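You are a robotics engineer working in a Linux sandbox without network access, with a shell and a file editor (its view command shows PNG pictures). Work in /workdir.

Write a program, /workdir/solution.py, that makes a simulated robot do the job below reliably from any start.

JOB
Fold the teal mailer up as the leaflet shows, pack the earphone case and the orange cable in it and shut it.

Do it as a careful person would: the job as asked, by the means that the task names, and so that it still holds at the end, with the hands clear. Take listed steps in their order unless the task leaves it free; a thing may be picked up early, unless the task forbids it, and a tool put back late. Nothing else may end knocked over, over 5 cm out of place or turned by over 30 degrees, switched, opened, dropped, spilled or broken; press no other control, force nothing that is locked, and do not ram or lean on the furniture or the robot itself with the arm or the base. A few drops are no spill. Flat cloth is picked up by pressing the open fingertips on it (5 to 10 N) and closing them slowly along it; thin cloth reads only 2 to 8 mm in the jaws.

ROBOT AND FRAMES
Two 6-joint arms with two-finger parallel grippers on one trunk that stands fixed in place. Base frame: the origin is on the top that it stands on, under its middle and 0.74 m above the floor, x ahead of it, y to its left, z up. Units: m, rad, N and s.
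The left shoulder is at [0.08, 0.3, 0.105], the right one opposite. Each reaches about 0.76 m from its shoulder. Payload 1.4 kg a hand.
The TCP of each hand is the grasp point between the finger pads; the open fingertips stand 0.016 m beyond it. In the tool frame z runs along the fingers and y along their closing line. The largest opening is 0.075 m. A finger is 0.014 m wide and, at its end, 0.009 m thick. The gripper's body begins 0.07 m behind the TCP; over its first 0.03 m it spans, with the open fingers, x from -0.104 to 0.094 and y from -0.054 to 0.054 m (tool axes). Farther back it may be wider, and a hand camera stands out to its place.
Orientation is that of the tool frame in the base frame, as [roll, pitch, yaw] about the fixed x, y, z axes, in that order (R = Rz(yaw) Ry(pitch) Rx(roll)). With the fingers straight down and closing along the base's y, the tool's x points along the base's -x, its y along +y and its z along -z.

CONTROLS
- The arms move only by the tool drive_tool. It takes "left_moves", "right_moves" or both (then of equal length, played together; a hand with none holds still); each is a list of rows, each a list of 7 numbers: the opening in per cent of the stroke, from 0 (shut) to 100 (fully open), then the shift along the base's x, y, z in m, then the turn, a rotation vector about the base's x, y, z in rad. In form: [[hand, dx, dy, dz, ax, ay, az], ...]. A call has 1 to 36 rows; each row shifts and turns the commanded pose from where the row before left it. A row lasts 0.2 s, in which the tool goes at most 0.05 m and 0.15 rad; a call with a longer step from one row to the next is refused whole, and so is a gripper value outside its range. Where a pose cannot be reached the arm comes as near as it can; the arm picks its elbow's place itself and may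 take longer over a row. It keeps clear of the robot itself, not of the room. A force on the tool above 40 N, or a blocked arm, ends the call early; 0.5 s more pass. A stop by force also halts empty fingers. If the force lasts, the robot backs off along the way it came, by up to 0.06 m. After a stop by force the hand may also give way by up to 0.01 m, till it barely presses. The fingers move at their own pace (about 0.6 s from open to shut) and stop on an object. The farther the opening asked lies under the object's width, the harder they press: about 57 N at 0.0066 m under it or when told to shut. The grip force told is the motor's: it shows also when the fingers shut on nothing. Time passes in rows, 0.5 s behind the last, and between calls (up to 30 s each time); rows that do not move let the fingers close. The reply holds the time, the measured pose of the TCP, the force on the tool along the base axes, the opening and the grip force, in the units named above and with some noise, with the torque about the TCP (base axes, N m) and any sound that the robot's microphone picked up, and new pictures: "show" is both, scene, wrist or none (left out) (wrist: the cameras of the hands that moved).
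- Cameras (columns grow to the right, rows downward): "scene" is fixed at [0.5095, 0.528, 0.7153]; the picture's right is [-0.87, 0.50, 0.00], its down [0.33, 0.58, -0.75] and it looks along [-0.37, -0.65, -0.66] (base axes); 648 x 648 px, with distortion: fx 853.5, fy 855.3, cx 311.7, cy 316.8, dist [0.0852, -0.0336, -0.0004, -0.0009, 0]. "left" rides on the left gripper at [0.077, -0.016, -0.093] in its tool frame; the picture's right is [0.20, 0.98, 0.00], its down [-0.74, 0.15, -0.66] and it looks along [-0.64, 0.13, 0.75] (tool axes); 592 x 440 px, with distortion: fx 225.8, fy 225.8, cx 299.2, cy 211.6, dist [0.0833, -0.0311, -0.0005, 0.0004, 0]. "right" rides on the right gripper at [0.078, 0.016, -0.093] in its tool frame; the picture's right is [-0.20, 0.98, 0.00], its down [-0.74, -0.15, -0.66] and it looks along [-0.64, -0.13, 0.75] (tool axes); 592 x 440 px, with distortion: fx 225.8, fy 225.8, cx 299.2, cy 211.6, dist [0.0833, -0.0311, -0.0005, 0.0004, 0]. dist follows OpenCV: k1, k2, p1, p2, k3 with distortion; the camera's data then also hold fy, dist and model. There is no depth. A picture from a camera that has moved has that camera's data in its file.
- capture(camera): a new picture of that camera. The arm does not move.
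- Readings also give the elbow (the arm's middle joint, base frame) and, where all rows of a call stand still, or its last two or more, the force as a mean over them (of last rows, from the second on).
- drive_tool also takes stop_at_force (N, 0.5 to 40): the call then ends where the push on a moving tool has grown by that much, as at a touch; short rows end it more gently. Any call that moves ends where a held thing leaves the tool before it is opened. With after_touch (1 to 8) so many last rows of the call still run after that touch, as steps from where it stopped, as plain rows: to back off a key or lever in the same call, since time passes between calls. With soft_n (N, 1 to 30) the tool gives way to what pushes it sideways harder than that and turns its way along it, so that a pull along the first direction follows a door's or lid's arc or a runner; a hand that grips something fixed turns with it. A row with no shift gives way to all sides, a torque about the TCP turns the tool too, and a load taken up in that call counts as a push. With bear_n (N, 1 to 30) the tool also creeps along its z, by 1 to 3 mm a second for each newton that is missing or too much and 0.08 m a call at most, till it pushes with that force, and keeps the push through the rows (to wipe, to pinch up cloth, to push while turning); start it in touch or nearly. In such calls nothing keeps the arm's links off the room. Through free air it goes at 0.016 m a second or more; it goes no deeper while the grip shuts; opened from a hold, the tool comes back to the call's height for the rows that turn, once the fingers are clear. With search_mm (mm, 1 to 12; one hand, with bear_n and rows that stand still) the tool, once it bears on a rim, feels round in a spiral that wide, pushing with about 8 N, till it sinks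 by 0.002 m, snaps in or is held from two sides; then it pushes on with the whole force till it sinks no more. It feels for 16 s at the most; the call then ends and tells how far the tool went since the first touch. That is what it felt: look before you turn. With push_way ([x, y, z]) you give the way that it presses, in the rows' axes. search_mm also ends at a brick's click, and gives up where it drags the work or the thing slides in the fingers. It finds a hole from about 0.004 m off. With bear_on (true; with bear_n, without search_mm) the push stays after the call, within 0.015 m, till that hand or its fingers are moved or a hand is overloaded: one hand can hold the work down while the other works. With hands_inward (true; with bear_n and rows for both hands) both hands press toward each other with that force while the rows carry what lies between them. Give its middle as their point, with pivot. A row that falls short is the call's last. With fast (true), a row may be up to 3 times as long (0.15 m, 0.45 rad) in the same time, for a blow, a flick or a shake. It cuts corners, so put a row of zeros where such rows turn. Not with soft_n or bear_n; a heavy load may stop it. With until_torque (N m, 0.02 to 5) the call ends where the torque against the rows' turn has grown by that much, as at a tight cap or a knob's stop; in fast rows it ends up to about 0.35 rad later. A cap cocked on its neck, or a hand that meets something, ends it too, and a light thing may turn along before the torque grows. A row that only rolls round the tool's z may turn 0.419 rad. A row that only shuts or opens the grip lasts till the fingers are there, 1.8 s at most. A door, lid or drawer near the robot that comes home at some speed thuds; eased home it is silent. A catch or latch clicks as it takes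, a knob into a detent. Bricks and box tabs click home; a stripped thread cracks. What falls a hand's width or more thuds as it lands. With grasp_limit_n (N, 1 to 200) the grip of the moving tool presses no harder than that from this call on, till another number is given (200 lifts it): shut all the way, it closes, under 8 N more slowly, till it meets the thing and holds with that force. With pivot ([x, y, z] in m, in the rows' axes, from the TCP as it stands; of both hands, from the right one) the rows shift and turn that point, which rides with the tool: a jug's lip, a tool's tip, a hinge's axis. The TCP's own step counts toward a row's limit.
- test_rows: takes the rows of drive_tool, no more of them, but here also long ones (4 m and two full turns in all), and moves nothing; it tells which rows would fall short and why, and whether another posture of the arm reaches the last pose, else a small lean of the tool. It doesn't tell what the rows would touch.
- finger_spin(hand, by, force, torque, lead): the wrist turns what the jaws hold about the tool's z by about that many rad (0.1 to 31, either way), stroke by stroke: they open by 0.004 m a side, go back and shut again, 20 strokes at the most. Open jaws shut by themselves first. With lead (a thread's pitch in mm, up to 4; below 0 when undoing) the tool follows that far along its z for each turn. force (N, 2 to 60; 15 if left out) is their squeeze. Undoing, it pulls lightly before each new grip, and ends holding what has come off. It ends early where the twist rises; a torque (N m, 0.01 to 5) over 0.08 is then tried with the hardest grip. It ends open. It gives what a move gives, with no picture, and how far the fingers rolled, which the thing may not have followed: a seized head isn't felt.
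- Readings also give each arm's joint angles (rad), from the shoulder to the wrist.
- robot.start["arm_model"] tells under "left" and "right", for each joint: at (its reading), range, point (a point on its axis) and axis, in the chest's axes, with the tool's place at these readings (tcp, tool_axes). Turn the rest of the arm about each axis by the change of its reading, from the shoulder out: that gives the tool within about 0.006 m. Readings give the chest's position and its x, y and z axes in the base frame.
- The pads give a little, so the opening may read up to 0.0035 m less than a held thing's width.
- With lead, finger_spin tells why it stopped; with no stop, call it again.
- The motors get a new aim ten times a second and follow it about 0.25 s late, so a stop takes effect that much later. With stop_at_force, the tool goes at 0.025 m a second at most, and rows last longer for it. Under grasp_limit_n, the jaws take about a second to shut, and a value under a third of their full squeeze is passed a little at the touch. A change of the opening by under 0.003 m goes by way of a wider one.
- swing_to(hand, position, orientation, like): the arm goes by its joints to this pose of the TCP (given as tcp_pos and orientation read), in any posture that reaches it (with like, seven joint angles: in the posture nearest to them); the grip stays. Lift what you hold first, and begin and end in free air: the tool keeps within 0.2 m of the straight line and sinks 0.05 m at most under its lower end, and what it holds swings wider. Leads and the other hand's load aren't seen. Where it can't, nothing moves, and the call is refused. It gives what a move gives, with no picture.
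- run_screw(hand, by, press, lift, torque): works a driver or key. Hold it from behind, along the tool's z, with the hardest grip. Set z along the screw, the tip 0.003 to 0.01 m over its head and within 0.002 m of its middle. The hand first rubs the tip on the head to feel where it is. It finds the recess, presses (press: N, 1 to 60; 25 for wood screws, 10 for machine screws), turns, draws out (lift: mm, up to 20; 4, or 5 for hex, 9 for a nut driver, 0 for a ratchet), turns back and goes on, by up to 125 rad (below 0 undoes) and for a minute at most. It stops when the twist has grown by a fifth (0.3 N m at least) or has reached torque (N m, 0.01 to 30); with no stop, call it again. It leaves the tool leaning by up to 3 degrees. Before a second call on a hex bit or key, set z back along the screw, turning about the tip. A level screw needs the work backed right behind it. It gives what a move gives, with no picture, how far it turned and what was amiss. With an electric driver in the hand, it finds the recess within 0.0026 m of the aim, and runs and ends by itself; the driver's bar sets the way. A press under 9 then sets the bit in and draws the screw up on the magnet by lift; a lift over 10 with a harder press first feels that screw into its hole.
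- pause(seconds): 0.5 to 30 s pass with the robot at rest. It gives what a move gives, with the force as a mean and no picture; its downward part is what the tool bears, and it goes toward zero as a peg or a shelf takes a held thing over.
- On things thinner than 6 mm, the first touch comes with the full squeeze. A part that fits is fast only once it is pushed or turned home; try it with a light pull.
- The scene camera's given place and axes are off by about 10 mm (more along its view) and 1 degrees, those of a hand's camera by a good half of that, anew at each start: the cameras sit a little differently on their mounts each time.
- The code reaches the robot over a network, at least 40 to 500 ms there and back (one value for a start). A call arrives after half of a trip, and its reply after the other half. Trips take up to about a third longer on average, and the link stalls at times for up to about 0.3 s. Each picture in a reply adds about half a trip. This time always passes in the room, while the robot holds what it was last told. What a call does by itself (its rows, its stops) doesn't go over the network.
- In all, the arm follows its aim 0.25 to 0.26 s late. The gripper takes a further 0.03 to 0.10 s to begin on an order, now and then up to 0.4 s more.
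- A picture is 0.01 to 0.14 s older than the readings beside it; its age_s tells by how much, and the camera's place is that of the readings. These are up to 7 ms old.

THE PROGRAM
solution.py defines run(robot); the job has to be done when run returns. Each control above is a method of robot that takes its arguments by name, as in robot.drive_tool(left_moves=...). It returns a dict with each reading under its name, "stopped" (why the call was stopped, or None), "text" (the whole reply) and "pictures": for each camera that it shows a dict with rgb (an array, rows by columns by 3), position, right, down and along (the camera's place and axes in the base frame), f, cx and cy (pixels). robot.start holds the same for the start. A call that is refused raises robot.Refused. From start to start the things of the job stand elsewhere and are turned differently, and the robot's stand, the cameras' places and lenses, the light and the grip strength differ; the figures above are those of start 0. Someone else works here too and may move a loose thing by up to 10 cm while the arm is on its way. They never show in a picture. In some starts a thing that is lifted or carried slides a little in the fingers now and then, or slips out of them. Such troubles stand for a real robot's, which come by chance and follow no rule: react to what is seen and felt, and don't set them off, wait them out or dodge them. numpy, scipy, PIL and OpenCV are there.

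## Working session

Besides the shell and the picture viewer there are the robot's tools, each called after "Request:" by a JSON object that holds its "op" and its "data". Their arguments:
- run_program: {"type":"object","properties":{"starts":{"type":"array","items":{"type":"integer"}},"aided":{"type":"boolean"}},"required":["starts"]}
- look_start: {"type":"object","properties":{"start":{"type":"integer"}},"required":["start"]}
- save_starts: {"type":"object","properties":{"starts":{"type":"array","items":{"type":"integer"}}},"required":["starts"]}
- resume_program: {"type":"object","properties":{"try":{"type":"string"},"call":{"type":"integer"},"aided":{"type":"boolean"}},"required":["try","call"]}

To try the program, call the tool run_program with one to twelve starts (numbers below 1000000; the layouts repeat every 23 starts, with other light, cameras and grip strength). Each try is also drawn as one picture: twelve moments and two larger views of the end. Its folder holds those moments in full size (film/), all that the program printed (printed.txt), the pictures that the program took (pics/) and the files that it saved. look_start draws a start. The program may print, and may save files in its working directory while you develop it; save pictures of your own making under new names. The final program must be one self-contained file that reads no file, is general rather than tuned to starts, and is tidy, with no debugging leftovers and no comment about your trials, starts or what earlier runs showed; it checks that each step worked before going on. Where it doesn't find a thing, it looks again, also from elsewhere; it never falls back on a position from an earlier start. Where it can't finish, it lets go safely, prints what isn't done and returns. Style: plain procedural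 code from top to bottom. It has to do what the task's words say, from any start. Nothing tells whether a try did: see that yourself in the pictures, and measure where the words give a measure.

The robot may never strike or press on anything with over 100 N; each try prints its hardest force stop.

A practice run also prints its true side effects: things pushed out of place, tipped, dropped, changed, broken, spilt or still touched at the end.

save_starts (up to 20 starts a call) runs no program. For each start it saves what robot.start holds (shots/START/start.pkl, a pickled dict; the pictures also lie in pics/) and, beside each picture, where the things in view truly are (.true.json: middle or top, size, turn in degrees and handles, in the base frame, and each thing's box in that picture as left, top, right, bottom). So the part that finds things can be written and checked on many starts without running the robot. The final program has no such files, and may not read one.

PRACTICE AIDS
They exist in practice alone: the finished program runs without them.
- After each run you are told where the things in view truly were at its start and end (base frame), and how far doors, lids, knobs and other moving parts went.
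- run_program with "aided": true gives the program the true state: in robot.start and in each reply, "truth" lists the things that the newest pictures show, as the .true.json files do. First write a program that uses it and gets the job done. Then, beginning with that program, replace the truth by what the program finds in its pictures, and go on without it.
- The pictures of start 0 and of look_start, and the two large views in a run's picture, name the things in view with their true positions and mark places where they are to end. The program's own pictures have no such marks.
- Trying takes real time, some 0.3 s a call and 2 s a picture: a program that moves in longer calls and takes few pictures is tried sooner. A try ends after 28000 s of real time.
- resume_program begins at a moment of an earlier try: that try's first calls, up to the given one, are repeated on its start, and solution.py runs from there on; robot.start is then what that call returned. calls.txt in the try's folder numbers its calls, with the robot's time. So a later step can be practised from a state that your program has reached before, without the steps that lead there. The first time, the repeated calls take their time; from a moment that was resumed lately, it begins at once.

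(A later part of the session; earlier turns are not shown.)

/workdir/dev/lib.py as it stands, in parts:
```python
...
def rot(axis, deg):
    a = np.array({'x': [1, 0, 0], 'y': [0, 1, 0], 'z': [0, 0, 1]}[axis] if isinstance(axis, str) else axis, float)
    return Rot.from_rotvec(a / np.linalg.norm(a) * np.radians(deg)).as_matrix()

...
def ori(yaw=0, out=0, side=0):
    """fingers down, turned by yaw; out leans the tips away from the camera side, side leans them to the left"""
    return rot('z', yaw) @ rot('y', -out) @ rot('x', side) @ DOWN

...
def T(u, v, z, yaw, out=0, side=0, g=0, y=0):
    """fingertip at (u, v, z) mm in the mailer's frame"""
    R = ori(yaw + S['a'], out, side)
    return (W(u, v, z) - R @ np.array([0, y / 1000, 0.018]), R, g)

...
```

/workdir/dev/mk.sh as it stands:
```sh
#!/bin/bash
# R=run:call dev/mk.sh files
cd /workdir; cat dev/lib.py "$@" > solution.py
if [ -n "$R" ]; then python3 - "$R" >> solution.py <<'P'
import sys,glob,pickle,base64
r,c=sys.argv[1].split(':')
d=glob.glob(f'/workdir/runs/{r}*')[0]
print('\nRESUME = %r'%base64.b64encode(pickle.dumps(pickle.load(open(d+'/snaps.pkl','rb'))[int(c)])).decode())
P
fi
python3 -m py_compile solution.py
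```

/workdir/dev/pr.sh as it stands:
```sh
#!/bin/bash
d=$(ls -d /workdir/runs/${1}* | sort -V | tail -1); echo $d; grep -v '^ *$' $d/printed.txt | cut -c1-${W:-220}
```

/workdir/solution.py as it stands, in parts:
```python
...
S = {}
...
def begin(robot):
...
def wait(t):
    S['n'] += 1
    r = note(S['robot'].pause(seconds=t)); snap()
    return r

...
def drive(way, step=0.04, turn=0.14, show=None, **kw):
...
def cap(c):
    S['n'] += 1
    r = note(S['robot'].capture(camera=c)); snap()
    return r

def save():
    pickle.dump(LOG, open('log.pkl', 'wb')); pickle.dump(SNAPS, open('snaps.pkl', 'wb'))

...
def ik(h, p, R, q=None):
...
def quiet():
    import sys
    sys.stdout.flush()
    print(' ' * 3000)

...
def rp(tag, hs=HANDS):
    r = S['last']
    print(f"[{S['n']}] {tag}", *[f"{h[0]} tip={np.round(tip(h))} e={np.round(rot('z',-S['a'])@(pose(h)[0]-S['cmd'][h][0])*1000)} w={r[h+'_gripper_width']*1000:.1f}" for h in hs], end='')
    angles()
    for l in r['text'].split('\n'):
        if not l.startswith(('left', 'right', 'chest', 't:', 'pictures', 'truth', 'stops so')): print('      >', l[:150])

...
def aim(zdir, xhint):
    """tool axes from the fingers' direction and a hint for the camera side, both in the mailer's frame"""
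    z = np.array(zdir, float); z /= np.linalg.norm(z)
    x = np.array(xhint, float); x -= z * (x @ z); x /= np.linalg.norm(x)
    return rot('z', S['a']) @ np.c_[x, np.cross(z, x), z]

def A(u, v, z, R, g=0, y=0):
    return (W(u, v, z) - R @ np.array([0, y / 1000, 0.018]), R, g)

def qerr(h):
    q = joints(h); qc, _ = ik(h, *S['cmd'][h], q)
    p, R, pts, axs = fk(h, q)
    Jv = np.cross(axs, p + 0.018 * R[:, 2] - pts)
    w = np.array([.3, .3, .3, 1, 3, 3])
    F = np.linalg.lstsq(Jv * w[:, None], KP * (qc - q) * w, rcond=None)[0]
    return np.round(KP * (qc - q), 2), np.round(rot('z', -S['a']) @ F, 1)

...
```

```bash
cd /workdir; dev/pr.sh
```

```text
/workdir/runs/013_start10
[7] down l tip=[ 38. 172.  49.] e=[-2.  2. -1.] w=0.1 r tip=[ 15. -46.  -1.] e=[ 1.  6. 39.] w=74.5     [0.33, 0.0, 0.002] 91.0 0 
(array([ 0.25,  6.28,  3.01, -0.63,  0.35,  0.07]), array([  0.1,  -0.1, -16.8]))
(array([ 0.2495,  1.6309, -0.0535,  1.9518,  0.797 ,  0.1272]), -9)
REACH ['left hand out of reach, approached as far as the arm can: row 7 (row 7: joint 4 at its end (1 is at the shoulder); short by 0.012 m and 0.105 rad)']
STOPPED None
[8] under l tip=[106. 114.  36.] e=[0. 0. 0.] w=0.1 r tip=[ 15. -46.  -1.] e=[ 1.  6. 39.] w=74.5     [0.33, 0.0, 0.002] 91.0 0 
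REACH ['left hand out of reach, approached as far as the arm can: row 2 (row 2: joint 4 at its end (1 is at the shoulder); short by 0.009 m and 0.052 rad)']
STOPPED None
[9] lift l tip=[106. 108.  29.] e=[0. 0. 0.] w=0.1     [0.33, 0.0, 0.002] 91.0 0 
        F [ 0.07  0.09 -0.26  0.02 -0.    0.  ] [ 0. -0.  0.]
REACH ['left hand out of reach, approached as far as the arm can: row 2 (row 2: joint 4 at its end (1 is at the shoulder); short by 0.009 m and 0.052 rad)']
STOPPED None
[10] lift l tip=[105. 102.  21.] e=[0. 0. 0.] w=0.1     [0.33, 0.0, 0.002] 91.0 0 
        F [ 0.06  0.08 -0.06 -0.   -0.01  0.01] [-0.  -0.1 -0.1]
REACH ['left hand out of reach, approached as far as the arm can: row 2 (row 2: joint 4 at its end (1 is at the shoulder); short by 0.008 m and 0.052 rad)']
STOPPED None
[11] lift l tip=[103.  95.  13.] e=[0. 0. 0.] w=0.1     [0.33, 0.0, 0.002] 91.0 0 
        F [-0.    0.04 -0.07  0.02 -0.   -0.  ] [-0.  0.  0.]
REACH ['left hand out of reach, approached as far as the arm can: row 1 (row 1: joint 4 at its end (1 is at the shoulder); short by 0.005 m and 0.035 rad)']
STOPPED None
[12] lift l tip=[103.  91.  14.] e=[0. 0. 0.] w=0.1     [0.33, 0.0, 0.002] 91.0 0 
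        F [-0.01 -0.    0.01 -0.01  0.01  0.01] [ 0. -0. -0.]
REACH ['left hand out of reach, approached as far as the arm can: row 1 (row 1: joint 4 at its end (1 is at the shoulder); short by 0.005 m and 0.035 rad)']
STOPPED None
[13] lift l tip=[101.  85.  15.] e=[0. 0. 0.] w=0.1     [0.33, 0.0, 0.002] 91.0 0 
        F [ 0.    0.28 -0.56  0.04  0.    0.  ] [0.  0.1 0.1]
REACH ['left hand out of reach, approached as far as the arm can: row 2 (row 2: joint 4 at its end (1 is at the shoulder); short by 0.008 m and 0.052 rad)']
STOPPED None
[14] lift l tip=[94. 79. 15.] e=[0. 0. 0.] w=0.1     [0.33, 0.0, 0.002] 91.0 0 
        F [-0.02  0.23 -0.3   0.01  0.   -0.  ] [ 0.  -0.  -0.1]
```

```bash
cd /workdir; cat > dev/dry.py <<'E'
"""kinematic dry run of solution.py: python3 dev/dry.py START"""
import sys,json,os,pickle,numpy as np,importlib.util,io,contextlib
from scipy.spatial.transform import Rotation as Rot
sys.path.insert(0,'/workdir/dev')
spec=importlib.util.spec_from_file_location('sol','/workdir/solution.py'); sol=importlib.util.module_from_spec(spec); spec.loader.exec_module(sol)
s=sys.argv[1]
class Fake:
    Refused=ValueError
    def __init__(o):
        o.start=pickle.load(open(f'/workdir/shots/{s}/start.pkl','rb'))
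        o.start['truth']=json.load(open(f'/workdir/shots/{s}/pics/000_scene.true.json'))['things']
        o.r={k:v for k,v in o.start.items() if k!='truth'}; o.p=None; o.n=0
    def init(o):
        if o.p is None:
            o.p={h:[np.array(x) for x in sol.S['cmd'][h]] for h in sol.HANDS}; o.q={h:sol.ik(h,*o.p[h])[0] for h in sol.HANDS}; o.g=dict(sol.S['grip'])
    def out(o):
        o.init()
        for h in sol.HANDS:
            o.r[h+'_tcp_pos']=list(o.p[h][0]); o.r[h+'_orientation']=list(Rot.from_matrix(o.p[h][1]).as_euler('xyz')); q=o.q[h]; o.r[h+'_joint angles']=[q[0],q[1],0,*q[2:]]; o.r[h+'_gripper_width']=o.g[h]*0.00075
        return dict(o.r,text='')
    def drive_tool(o,left_moves=None,right_moves=None,**kw):
        o.init(); M={'left':left_moves,'right':right_moves}; worst={}; col=(9,'')
        for i in range(len(left_moves or right_moves)):
            for h in M:
                if M[h]:
                    r=M[h][i]; o.g[h]=r[0]; o.p[h]=[o.p[h][0]+r[1:4],Rot.from_rotvec(r[4:]).as_matrix()@o.p[h][1]]
                    q,m=sol.ik(h,*o.p[h],o.q[h])
                    if m>-9: o.q[h]=q
                    if m<worst.get(h,(0.04,))[0]: worst[h]=(m,i,np.round(q,2))
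            if hasattr(sol,'self_gap'):
                c=sol.self_gap(o.q,o.g)
                if c[0]<col[0]: col=(*c,i)
        for h,w in worst.items(): print('DRY call',sol.S['n'],h,'margin %.2f row %d'%w[:2],w[2],file=sys.stderr)
        if col[0]<0.004: print('DRY call',sol.S['n'],'gap %.3f %s row %d'%col,file=sys.stderr)
        return o.out()
    def pause(o,**k): return o.out()
    def capture(o,camera): return {'stopped':None,'text':'','pictures':o.start['pictures']}
    def test_rows(o,**k): return {'text':'every row is in reach'}
os.chdir('/tmp'); sol.DRY=True
with contextlib.redirect_stdout(io.StringIO()): sol.run(Fake())
print('dry ok')
E
cat > dev/e5.py <<'E'

def fw(): return S['truth']['front wall']['now']

def run(robot):
    begin(robot)
    R=aim([-0.1,-0.35,-0.93],[-1,0,0])
    L=lambda u,v,z:A(u,v,z,R)
    drive([{'left':L(130,120,25)},{'left':L(140,50,20)},{'left':L(135,50,-18),'step':0.02}]); rp('under')
    def F(): print('        F',*qerr('left'))
    for u,z in [(120,-18),(108,-15),(105,-5),(100,8),(92,20),(80,32)]:
        drive([{'left':L(u,50,z)}],step=0.01); rp('lift',['left']); F()
    cap('left')
    if fw()>20 or 'DRY' in globals():
      for u in [65,115,50,115,35,100,20,90,5,80]:
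        drive([{'left':L(u,50,36)}],step=0.01); rp('push',['left']); F()
        if u==100:
            wait(10); rp('wait',['left'])
    cap('left')
    save(); quiet()
E
R=013:7 dev/mk.sh dev/e5.py; python3 dev/dry.py 10
```

```text
dry ok
```

Request:
{"op": "resume_program", "data": {"try": "013_start10", "call": 7, "aided": true}}

```text
start 10: the program ran to its end; ended at 23 s after 9 calls; force stops 0; side effects: parcel is still touched; parcel front is still touched; picture: runs/014_start10/film.png
truly, at the start (base frame, m): teal mailer middle [0.232, -0.033, 0.002], turned 95.0 degrees; earphone case middle [0.114, 0.174, 0.01], turned 78.0 degrees; teal mailer inside top [0.228, -0.034, 0.003], turned 95.0 degrees; orange cable middle [0.206, -0.419, 0.009], turned -145.0 degrees; yellow cloth middle [0.181, -0.615, 0.006]; teal mailer right front ear middle [0.308, 0.089, 0.002], turned to -0.0 degrees (shut 90.0, open 0.0); teal mailer right inner wall middle [0.215, 0.16, 0.002], turned to 0.0 degrees (shut 90.0, open 0.0); teal mailer right wall top middle [0.218, 0.126, 0.002], turned to 0.0 degrees (shut 90.0, open 0.0); teal mailer right outer wall middle [0.221, 0.091, 0.002], turned to -0.0 degrees (shut 90.0, open 0.0); teal mailer left inner wall middle [0.248, -0.227, 0.002], turned to 0.0 degrees (shut 90.0, open 0.0); blue towel middle [-0.093, -0.617, 0.01]; teal mailer left wall top middle [0.245, -0.193, 0.002], turned to 0.0 degrees (shut 90.0, open 0.0); teal mailer front wall middle [0.319, -0.026, 0.002], turned to 0.0 degrees (shut 90.0, open 0.0); teal mailer right back ear middle [0.135, 0.074, 0.002], turned to 0.0 degrees (shut 90.0, open 0.0); teal mailer left outer wall middle [0.242, -0.158, 0.002],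 turned to -0.0 degrees (shut 90.0, open 0.0); teal mailer left back ear middle [0.155, -0.155, 0.002], turned to 0.0 degrees (shut 90.0, open 0.0)
truly, at the end (base frame, m): teal mailer middle [0.33, 0.0, 0.002], turned 91.0 degrees; earphone case middle [0.114, 0.174, 0.01], turned 78.0 degrees; teal mailer inside top [0.326, 0.0, 0.003], turned 91.0 degrees; orange cable middle [0.206, -0.419, 0.009], turned -145.0 degrees; teal mailer front wall middle [0.417, 0.001, 0.006], turned to 7.5 degrees (shut 90.0, open 0.0); teal mailer right front ear middle [0.415, 0.116, 0.005], turned to 0.0 degrees (shut 90.0, open 0.0); teal mailer left outer wall middle [0.331, -0.125, 0.002], turned to 0.0 degrees (shut 90.0, open 0.0); teal mailer left front ear middle [0.417, -0.114, 0.005], turned to 0.0 degrees (shut 90.0, open 0.0); teal mailer left wall top middle [0.331, -0.16, 0.002], turned to 0.0 degrees (shut 90.0, open 0.0); teal mailer back wall middle [0.242, -0.001, 0.002], turned to 0.0 degrees (shut 90.0, open 0.0); teal mailer left back ear middle [0.244, -0.116, 0.002], turned to 0.0 degrees (shut 90.0, open 0.0); teal mailer left inner wall middle [0.332, -0.194, 0.002], turned to 0.0 degrees (shut 90.0, open 0.0); teal mailer right outer wall middle [0.329, 0.125, 0.002], turned to 0.0 degrees (shut 90.0, open 0.0); teal mailer right wall top middle [0.328, 0.16, 0.002], turned to 0.1 degrees (shut 90.0, open 0.0); teal mailer right inner wall middle [0.328, 0.194, 0.002], turned to 0.0 degrees (shut 90.0, open 0.0); teal mailer right back ear middle [0.242, 0.114, 0.002], turned to 0.3 degrees (shut 90.0, open 0.0)
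truly, parts that move: teal mailer right front ear turns from 90 (shut) to 0 (open) degrees: -0 at the start, -0 to -0 on the way, 0 at the end; teal mailer right inner wall turns from 90 (shut) to 0 (open) degrees: 0 at the start, 0 to 0 on the way, 0 at the end; teal mailer right wall top turns from 90 (shut) to 0 (open) degrees: 0 at the start, 0 to 0.1 on the way, 0.1 at the end; teal mailer right outer wall turns from 90 (shut) to 0 (open) degrees: -0 at the start, -0 to -0 on the way, 0 at the end; teal mailer left inner wall turns from 90 (shut) to 0 (open) degrees: 0 at the start, 0 to 0 on the way, 0 at the end; teal mailer left wall top turns from 90 (shut) to 0 (open) degrees: 0 at the start, 0 to 0 on the way, 0 at the end; teal mailer front wall turns from 90 (shut) to 0 (open) degrees: 0 at the start, -0.2 to 7.5 on the way, 7.5 at the end; teal mailer right back ear turns from 90 (shut) to 0 (open) degrees: 0 at the start, 0 to 0.3 on the way, 0.3 at the end
```

```bash
cd /workdir; dev/pr.sh
```

```text
/workdir/runs/014_start10
[8] under l tip=[135.  51. -21.] e=[-0.  1. -3.] w=0.1 r tip=[ 15. -46.  -1.] e=[ 1.  7. 39.] w=74.6     [0.33, 0.0, 0.002] 91.0 0 
[9] lift l tip=[125.  51. -21.] e=[ 5.  1. -3.] w=0.1     [0.33, 0.0, 0.002] 91.0 0 
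        F [ 0.54 -0.45 -0.28  0.22  0.04  0.04] [-0.4  0.6  0.7]
[10] lift l tip=[124.  51. -19.] e=[15.  1. -4.] w=0.1     [0.33, 0.0, 0.002] 91.0 0 fw=2
        F [ 0.94 -0.55  0.29  0.54 -0.12  0.03] [-2.   0.6  1.1]
[11] lift l tip=[124.  51. -14.] e=[18.  2. -9.] w=0.1     [0.33, 0.0, 0.002] 91.0 0 fw=5
        F [ 1.15 -1.29  0.3   0.68 -0.14  0.08] [-2.2  1.   2.3]
REACH ['left hand out of reach, approached as far as the arm can: row 2 (row 2: the arm would meet the other arm; short by 0.007 m and 0.0 rad)']
STOPPED None
[12] lift l tip=[124.  51. -10.] e=[0. 0. 0.] w=0.1     [0.33, 0.0, 0.002] 91.0 0 fw=8
        F [ 0.04  0.15 -0.11 -0.   -0.01 -0.  ] [-0.  -0.1 -0.2]
REACH ['left hand out of reach, approached as far as the arm can: row 1 (row 1: the arm would meet the other arm; short by 0.008 m and 0.017 rad)']
STOPPED None
[13] lift l tip=[123.  51. -10.] e=[0. 0. 0.] w=0.1     [0.33, 0.0, 0.002] 91.0 0 fw=8
        F [ 0.05  0.11 -0.04 -0.01 -0.01 -0.  ] [-0.  -0.1 -0.2]
REACH ['left hand out of reach, approached as far as the arm can: row 1 (row 1: the arm would meet the other arm; short by 0.01 m and 0.017 rad)']
STOPPED None
[14] lift l tip=[123.  51. -10.] e=[0. 0. 0.] w=0.1     [0.33, 0.0, 0.002] 91.0 0 fw=8
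        F [ 0.05  0.11 -0.04 -0.01 -0.01 -0.  ] [-0.  -0.1 -0.2]
```

```bash
cd /workdir; cat > dev/e6.py <<'E'
import time
def row(a,b,g=0):
    return [g]+[float(x) for x in b[0]-a[0]]+[float(x) for x in Rot.from_matrix(b[1]@a[1].T).as_rotvec()]
def run(robot):
    begin(robot); S['c']=np.array([0.3,0,0]); S['a']=0
    l0,r0=S['cmd']['left'],S['cmd']['right']
    l1=T(0,200,30,-20,10); r1=T(0,-50,30,20,10); l2=T(0,-50,30,-20,10)
    z=[0]*7
    for L,R in [([row(l0,l1),row(l1,l2)],[row(r0,r1),z]),([row(l0,l1),row(l1,l2),row(l2,l1),row(l1,l2)],[row(r0,r1),z,z,z]),([row(l0,l1)]+[[0,0,-0.01,0,0,0,0]]*25,[row(r0,r1)]+[z]*25),([[100]+row(l0,l1)[1:],row(l1,l2,100)],[row(r0,r1,100),[100]+z[1:]])]:
        t=time.time()
        r=robot.test_rows(left_moves=L,right_moves=R); print(time.time()-t,r['text'])
    quiet()
E
dev/mk.sh dev/e6.py
```

```text
(no output)
```

Request:
{"op": "run_program", "data": {"starts": [19]}}

```text
start 19: the program ran to its end; ended at 0 s after 4 calls; force stops 0; side effects: none; picture: runs/015_start19/film.png
truly, at the start (base frame, m): teal mailer middle [0.257, -0.153, 0.002], turned 69.0 degrees; earphone case middle [0.131, 0.174, 0.01], turned 73.0 degrees; teal mailer inside top [0.253, -0.152, 0.003], turned 69.0 degrees; orange cable middle [0.136, -0.447, 0.009], turned -179.0 degrees; teal mailer left front ear middle [0.298, -0.292, 0.002], turned to -0.0 degrees (shut 90.0, open 0.0); teal mailer front wall middle [0.339, -0.184, 0.002], turned to 0.0 degrees (shut 90.0, open 0.0); teal mailer left outer wall middle [0.213, -0.27, 0.002], turned to -0.0 degrees (shut 90.0, open 0.0); teal mailer left wall top middle [0.201, -0.303, 0.002], turned to 0.0 degrees (shut 90.0, open 0.0); teal mailer left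 inner wall middle [0.189, -0.335, 0.002], turned to 0.0 degrees (shut 90.0, open 0.0); teal mailer right front ear middle [0.379, -0.076, 0.002], turned to -0.0 degrees (shut 90.0, open 0.0); teal mailer right inner wall middle [0.325, 0.028, 0.002], turned to 0.0 degrees (shut 90.0, open 0.0); teal mailer left back ear middle [0.135, -0.23, 0.002], turned to 0.0 degrees (shut 90.0, open 0.0); teal mailer right outer wall middle [0.301, -0.036, 0.002], turned to -0.0 degrees (shut 90.0, open 0.0); teal mailer back wall middle [0.174, -0.122, 0.002], turned to -0.0 degrees (shut 90.0, open 0.0); teal mailer right wall top middle [0.313, -0.004, 0.002], turned to 0.0 degrees (shut 90.0, open 0.0); teal mailer right back ear middle [0.216, -0.015, 0.002], turned to 0.0 degrees (shut 90.0, open 0.0)
truly, at the end (base frame, m): teal mailer middle [0.257, -0.153, 0.002], turned 69.0 degrees; earphone case middle [0.131, 0.174, 0.01], turned 73.0 degrees; teal mailer inside top [0.253, -0.152, 0.003], turned 69.0 degrees; orange cable middle [0.136, -0.447, 0.009], turned -179.0 degrees; teal mailer left front ear middle [0.298, -0.292, 0.002], turned to -0.0 degrees (shut 90.0, open 0.0); teal mailer front wall middle [0.339, -0.184, 0.002], turned to 0.0 degrees (shut 90.0, open 0.0); teal mailer left outer wall middle [0.213, -0.27, 0.002], turned to -0.0 degrees (shut 90.0, open 0.0); teal mailer left wall top middle [0.201, -0.303, 0.002], turned to 0.0 degrees (shut 90.0, open 0.0); teal mailer left inner wall middle [0.189, -0.335, 0.002], turned to 0.0 degrees (shut 90.0, open 0.0); teal mailer right front ear middle [0.379, -0.076, 0.002], turned to -0.0 degrees (shut 90.0, open 0.0); teal mailer right inner wall middle [0.325, 0.028, 0.002], turned to 0.0 degrees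 (shut 90.0, open 0.0); teal mailer left back ear middle [0.135, -0.23, 0.002], turned to 0.0 degrees (shut 90.0, open 0.0); teal mailer right outer wall middle [0.301, -0.036, 0.002], turned to -0.0 degrees (shut 90.0, open 0.0); teal mailer back wall middle [0.174, -0.122, 0.002], turned to -0.0 degrees (shut 90.0, open 0.0); teal mailer right wall top middle [0.313, -0.004, 0.002], turned to 0.0 degrees (shut 90.0, open 0.0); teal mailer right back ear middle [0.216, -0.015, 0.002], turned to 0.0 degrees (shut 90.0, open 0.0)
truly, parts that move: teal mailer left front ear turns from 90 (shut) to 0 (open) degrees: -0 at the start, -0 to -0 on the way, -0 at the end; teal mailer front wall turns from 90 (shut) to 0 (open) degrees: 0 at the start, 0 to 0 on the way, 0 at the end; teal mailer left outer wall turns from 90 (shut) to 0 (open) degrees: -0 at the start, -0 to -0 on the way, -0 at the end; teal mailer left wall top turns from 90 (shut) to 0 (open) degrees: 0 at the start, 0 to 0 on the way, 0 at the end; teal mailer left inner wall turns from 90 (shut) to 0 (open) degrees: 0 at the start, 0 to 0 on the way, 0 at the end; teal mailer right front ear turns from 90 (shut) to 0 (open) degrees: -0 at the start, -0 to -0 on the way, -0 at the end; teal mailer right inner wall turns from 90 (shut) to 0 (open) degrees: 0 at the start, 0 to 0 on the way, 0 at the end; teal mailer left back ear turns from 90 (shut) to 0 (open) degrees: 0 at the start, 0 to 0 on the way, 0 at the end
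```

```bash
cd /workdir; W=1200 dev/pr.sh
```

```text
/workdir/runs/015_start19
0.5135438442230225 left hand would fall short: row 2 (row 2: the arm would meet the other arm; short by 0.167 m and 0.0 rad; another posture of the arm reaches the last pose)
0.7549469470977783 left hand would fall short: row 2, 3, 4 (row 2: the arm would meet the other arm; short by 0.167 m and 0.0 rad; another posture of the arm reaches the last pose)
0.5834689140319824 left hand would fall short: row 10, 11, 12, 13, 14, 15, 16, 17, 18, 19, 20, 21, 22, 23, 24, 25, 26 (row 10: the arm would meet the other arm; short by 0.006 m and 0.0 rad; another posture of the arm reaches the last pose)
0.33890390396118164 left hand would fall short: row 2 (row 2: the arm would meet the other arm; short by 0.167 m and 0.0 rad; another posture of the arm reaches the last pose)
```

```bash
cd /workdir; cat > dev/e6.py <<'E'
import time
def row(a,b,g=0):
    return [g]+[float(x) for x in b[0]-a[0]]+[float(x) for x in Rot.from_matrix(b[1]@a[1].T).as_rotvec()]
def okpath(h,a,b):
    q=ik(h,*a[:2])[0]; rv=Rot.from_matrix(b[1]@a[1].T).as_rotvec()
    for t in np.linspace(0,1,5):
        q,m=ik(h,a[0]+(b[0]-a[0])*t,Rot.from_rotvec(rv*t).as_matrix()@a[1],q)
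        if m<0.03: return False
    return True
def run(robot):
    begin(robot); S['c']=np.array([0.3,0,0]); S['a']=0
    drive([{'left':T(50,280,60,0,10),'right':T(50,-280,60,0,10)}])
    l0,r0=S['cmd']['left'],S['cmd']['right']
    z=[0]*7; rng=np.random.default_rng(1); out=[]
    def rR(s):
        lean=rng.uniform(0,60); az=rng.uniform(-110,110)-s*45
        return rot([-np.sin(np.radians(az)),np.cos(np.radians(az)),0],-lean)@ori(-s*45+rng.uniform(-100,100))
    while len(out)<700:
        c=np.array([rng.uniform(-60,80),rng.uniform(-80,80),rng.uniform(20,90)])
        Rl,Rr=rR(1),rR(-1)
        d=rng.normal(size=3)*[50,0,30]
        l2=A(*(c+d+[0,-20,0]),Rl); l1=A(*(c+d+[0,230,0]),Rl); r1=A(*c,Rr)
        if not(okpath('left',l1,l2) and okpath('left',l0,l1) and okpath('right',r0,r1)): continue
        g=[0,100][rng.integers(2)]
        r=robot.test_rows(left_moves=[row(l0,l1,g),[g]+z[1:],row(l1,l2,g)],right_moves=[[g]+z[1:],row(r0,r1,g),[g]+z[1:]])
        out.append(('pair',l1,l2,r1,g,r['text']))
    while len(out)<1000:
        Rl=rR(1)
        if len(out)%2: l1=A(50,rng.uniform(50,300),rng.uniform(30,120),Rl); l2=A(-170,rng.uniform(150,300),rng.uniform(20,120),Rl)
        else: l1=A(0,rng.uniform(50,100),rng.uniform(30,120),Rl); l2=A(-290,rng.uniform(-30,60),rng.uniform(20,150),Rl)
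        if not(okpath('left',l0,l1) and okpath('left',l1,(l1[0]*0.3+l2[0]*0.7,Rl))): continue
        r=robot.test_rows(left_moves=[row(l0,l1),row(l1,l2)])
        out.append(('body',l1,l2,r0,0,r['text']))
    pickle.dump(out,open('col.pkl','wb'))
    quiet()
E
dev/mk.sh dev/e6.py
```

```text
(no output)
```

Request:
{"op": "run_program", "data": {"starts": [19], "aided": true}}

```text
start 19: the program ran to its end; ended at 150 s after 1001 calls; force stops 0; side effects: none; picture: runs/016_start19/film.png
truly, at the start (base frame, m): teal mailer middle [0.257, -0.153, 0.002], turned 69.0 degrees; earphone case middle [0.131, 0.174, 0.01], turned 73.0 degrees; teal mailer inside top [0.253, -0.152, 0.003], turned 69.0 degrees; orange cable middle [0.136, -0.447, 0.009], turned -179.0 degrees; teal mailer left front ear middle [0.298, -0.292, 0.002], turned to -0.0 degrees (shut 90.0, open 0.0); teal mailer front wall middle [0.339, -0.184, 0.002], turned to 0.0 degrees (shut 90.0, open 0.0); teal mailer left outer wall middle [0.213, -0.27, 0.002], turned to -0.0 degrees (shut 90.0, open 0.0); teal mailer left wall top middle [0.201, -0.303, 0.002], turned to 0.0 degrees (shut 90.0, open 0.0); teal mailer left inner wall middle [0.189, -0.335, 0.002], turned to 0.0 degrees (shut 90.0, open 0.0); teal mailer right front ear middle [0.379, -0.076, 0.002], turned to -0.0 degrees (shut 90.0, open 0.0); teal mailer right inner wall middle [0.325, 0.028, 0.002], turned to 0.0 degrees (shut 90.0, open 0.0); teal mailer left back ear middle [0.135, -0.23, 0.002], turned to 0.0 degrees (shut 90.0, open 0.0); teal mailer right outer wall middle [0.301, -0.036, 0.002], turned to -0.0 degrees (shut 90.0, open 0.0); teal mailer back wall middle [0.174, -0.122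, 0.002], turned to -0.0 degrees (shut 90.0, open 0.0); teal mailer right wall top middle [0.313, -0.004, 0.002], turned to 0.0 degrees (shut 90.0, open 0.0); teal mailer right back ear middle [0.216, -0.015, 0.002], turned to 0.0 degrees (shut 90.0, open 0.0)
truly, at the end (base frame, m): teal mailer middle [0.257, -0.153, 0.002], turned 69.0 degrees; earphone case middle [0.131, 0.174, 0.01], turned 73.0 degrees; teal mailer inside top [0.253, -0.152, 0.003], turned 69.0 degrees; orange cable middle [0.136, -0.447, 0.009], turned -179.0 degrees; teal mailer left front ear middle [0.298, -0.292, 0.002], turned to -0.0 degrees (shut 90.0, open 0.0); teal mailer front wall middle [0.339, -0.184, 0.002], turned to 0.0 degrees (shut 90.0, open 0.0); teal mailer left outer wall middle [0.213, -0.27, 0.002], turned to -0.0 degrees (shut 90.0, open 0.0); teal mailer left wall top middle [0.201, -0.303, 0.002], turned to 0.0 degrees (shut 90.0, open 0.0); teal mailer left inner wall middle [0.189, -0.335, 0.002], turned to 0.0 degrees (shut 90.0, open 0.0); teal mailer right front ear middle [0.379, -0.076, 0.002], turned to -0.0 degrees (shut 90.0, open 0.0); teal mailer left back ear middle [0.135, -0.23, 0.002], turned to 0.0 degrees (shut 90.0, open 0.0); teal mailer back wall middle [0.174, -0.122, 0.002], turned to -0.0 degrees (shut 90.0, open 0.0); teal mailer right outer wall middle [0.301, -0.036, 0.002], turned to -0.0 degrees (shut 90.0, open 0.0); teal mailer right inner wall middle [0.325, 0.028, 0.002], turned to 0.0 degrees (shut 90.0, open 0.0); teal mailer right wall top middle [0.313, -0.004, 0.002], turned to 0.0 degrees (shut 90.0, open 0.0); teal mailer right back ear middle [0.216, -0.015, 0.002], turned to 0.0 degrees (shut 90.0, open 0.0)
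truly, parts that move: teal mailer left front ear turns from 90 (shut) to 0 (open) degrees: -0 at the start, -0 to -0 on the way, -0 at the end; teal mailer front wall turns from 90 (shut) to 0 (open) degrees: 0 at the start, 0 to 0 on the way, 0 at the end; teal mailer left outer wall turns from 90 (shut) to 0 (open) degrees: -0 at the start, -0 to -0 on the way, -0 at the end; teal mailer left wall top turns from 90 (shut) to 0 (open) degrees: 0 at the start, 0 to 0 on the way, 0 at the end; teal mailer left inner wall turns from 90 (shut) to 0 (open) degrees: 0 at the start, 0 to 0 on the way, 0 at the end; teal mailer right front ear turns from 90 (shut) to 0 (open) degrees: -0 at the start, -0 to -0 on the way, -0 at the end; teal mailer right inner wall turns from 90 (shut) to 0 (open) degrees: 0 at the start, 0 to 0 on the way, 0 at the end; teal mailer left back ear turns from 90 (shut) to 0 (open) degrees: 0 at the start, 0 to 0 on the way, 0 at the end
```

```bash
cd /workdir; cp runs/016*/col.pkl dev/; python3 -c "
import pickle,re,collections
D=pickle.load(open('dev/col.pkl','rb'))
C=collections.Counter((d[0],re.sub(r'short by.*','',d[-1])) for d in D)
for k,v in C.most_common(14): print(v,k)
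"
```

```text
484 ('pair', 'left hand would fall short: row 3 (row 3: the arm would meet the other arm; ')
206 ('body', "left hand would fall short: row 2 (row 2: the arm would meet the robot's body; ")
140 ('pair', 'every row is in reach')
72 ('body', 'every row is in reach')
31 ('pair', "left hand would fall short: row 1, 2, 3 (row 1: the arm would meet the robot's body; ")
29 ('pair', 'left hand would fall short: row 3 (row 3: the arm would meet the other arm; \nright hand would fall short: row 2, 3 (row 2: the arm would meet the other arm; ')
12 ('body', 'left hand would fall short: row 2 (row 2: joint 6 at its end (1 is at the shoulder); ')
8 ('pair', 'left hand would fall short: row 3 (row 3: the arm would meet the other arm; \nright hand would fall short: row 2 (row 2: the arm would meet the other arm; ')
8 ('body', 'left hand would fall short: row 2 (row 2: joint 4 at its end (1 is at the shoulder); ')
5 ('pair', "left hand would fall short: row 3 (row 3: the arm would meet the robot's body; ")
2 ('pair', "left hand would fall short: row 1, 2 (row 1: the arm would meet the robot's body; ")
1 ('pair', "left hand would fall short: row 1, 2 (row 1: the arm would meet the robot's body; \nright hand would fall short: row 2, 3 (row 2: the arm would meet the other arm; ")
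1 ('body', 'left hand would fall short: row 2 (row 2: joint 3, 6 at its end (1 is at the shoulder); ')
1 ('body', 'left hand would fall short: row 2 (row 2: joint 4, 6 at its end (1 is at the shoulder); ')
```

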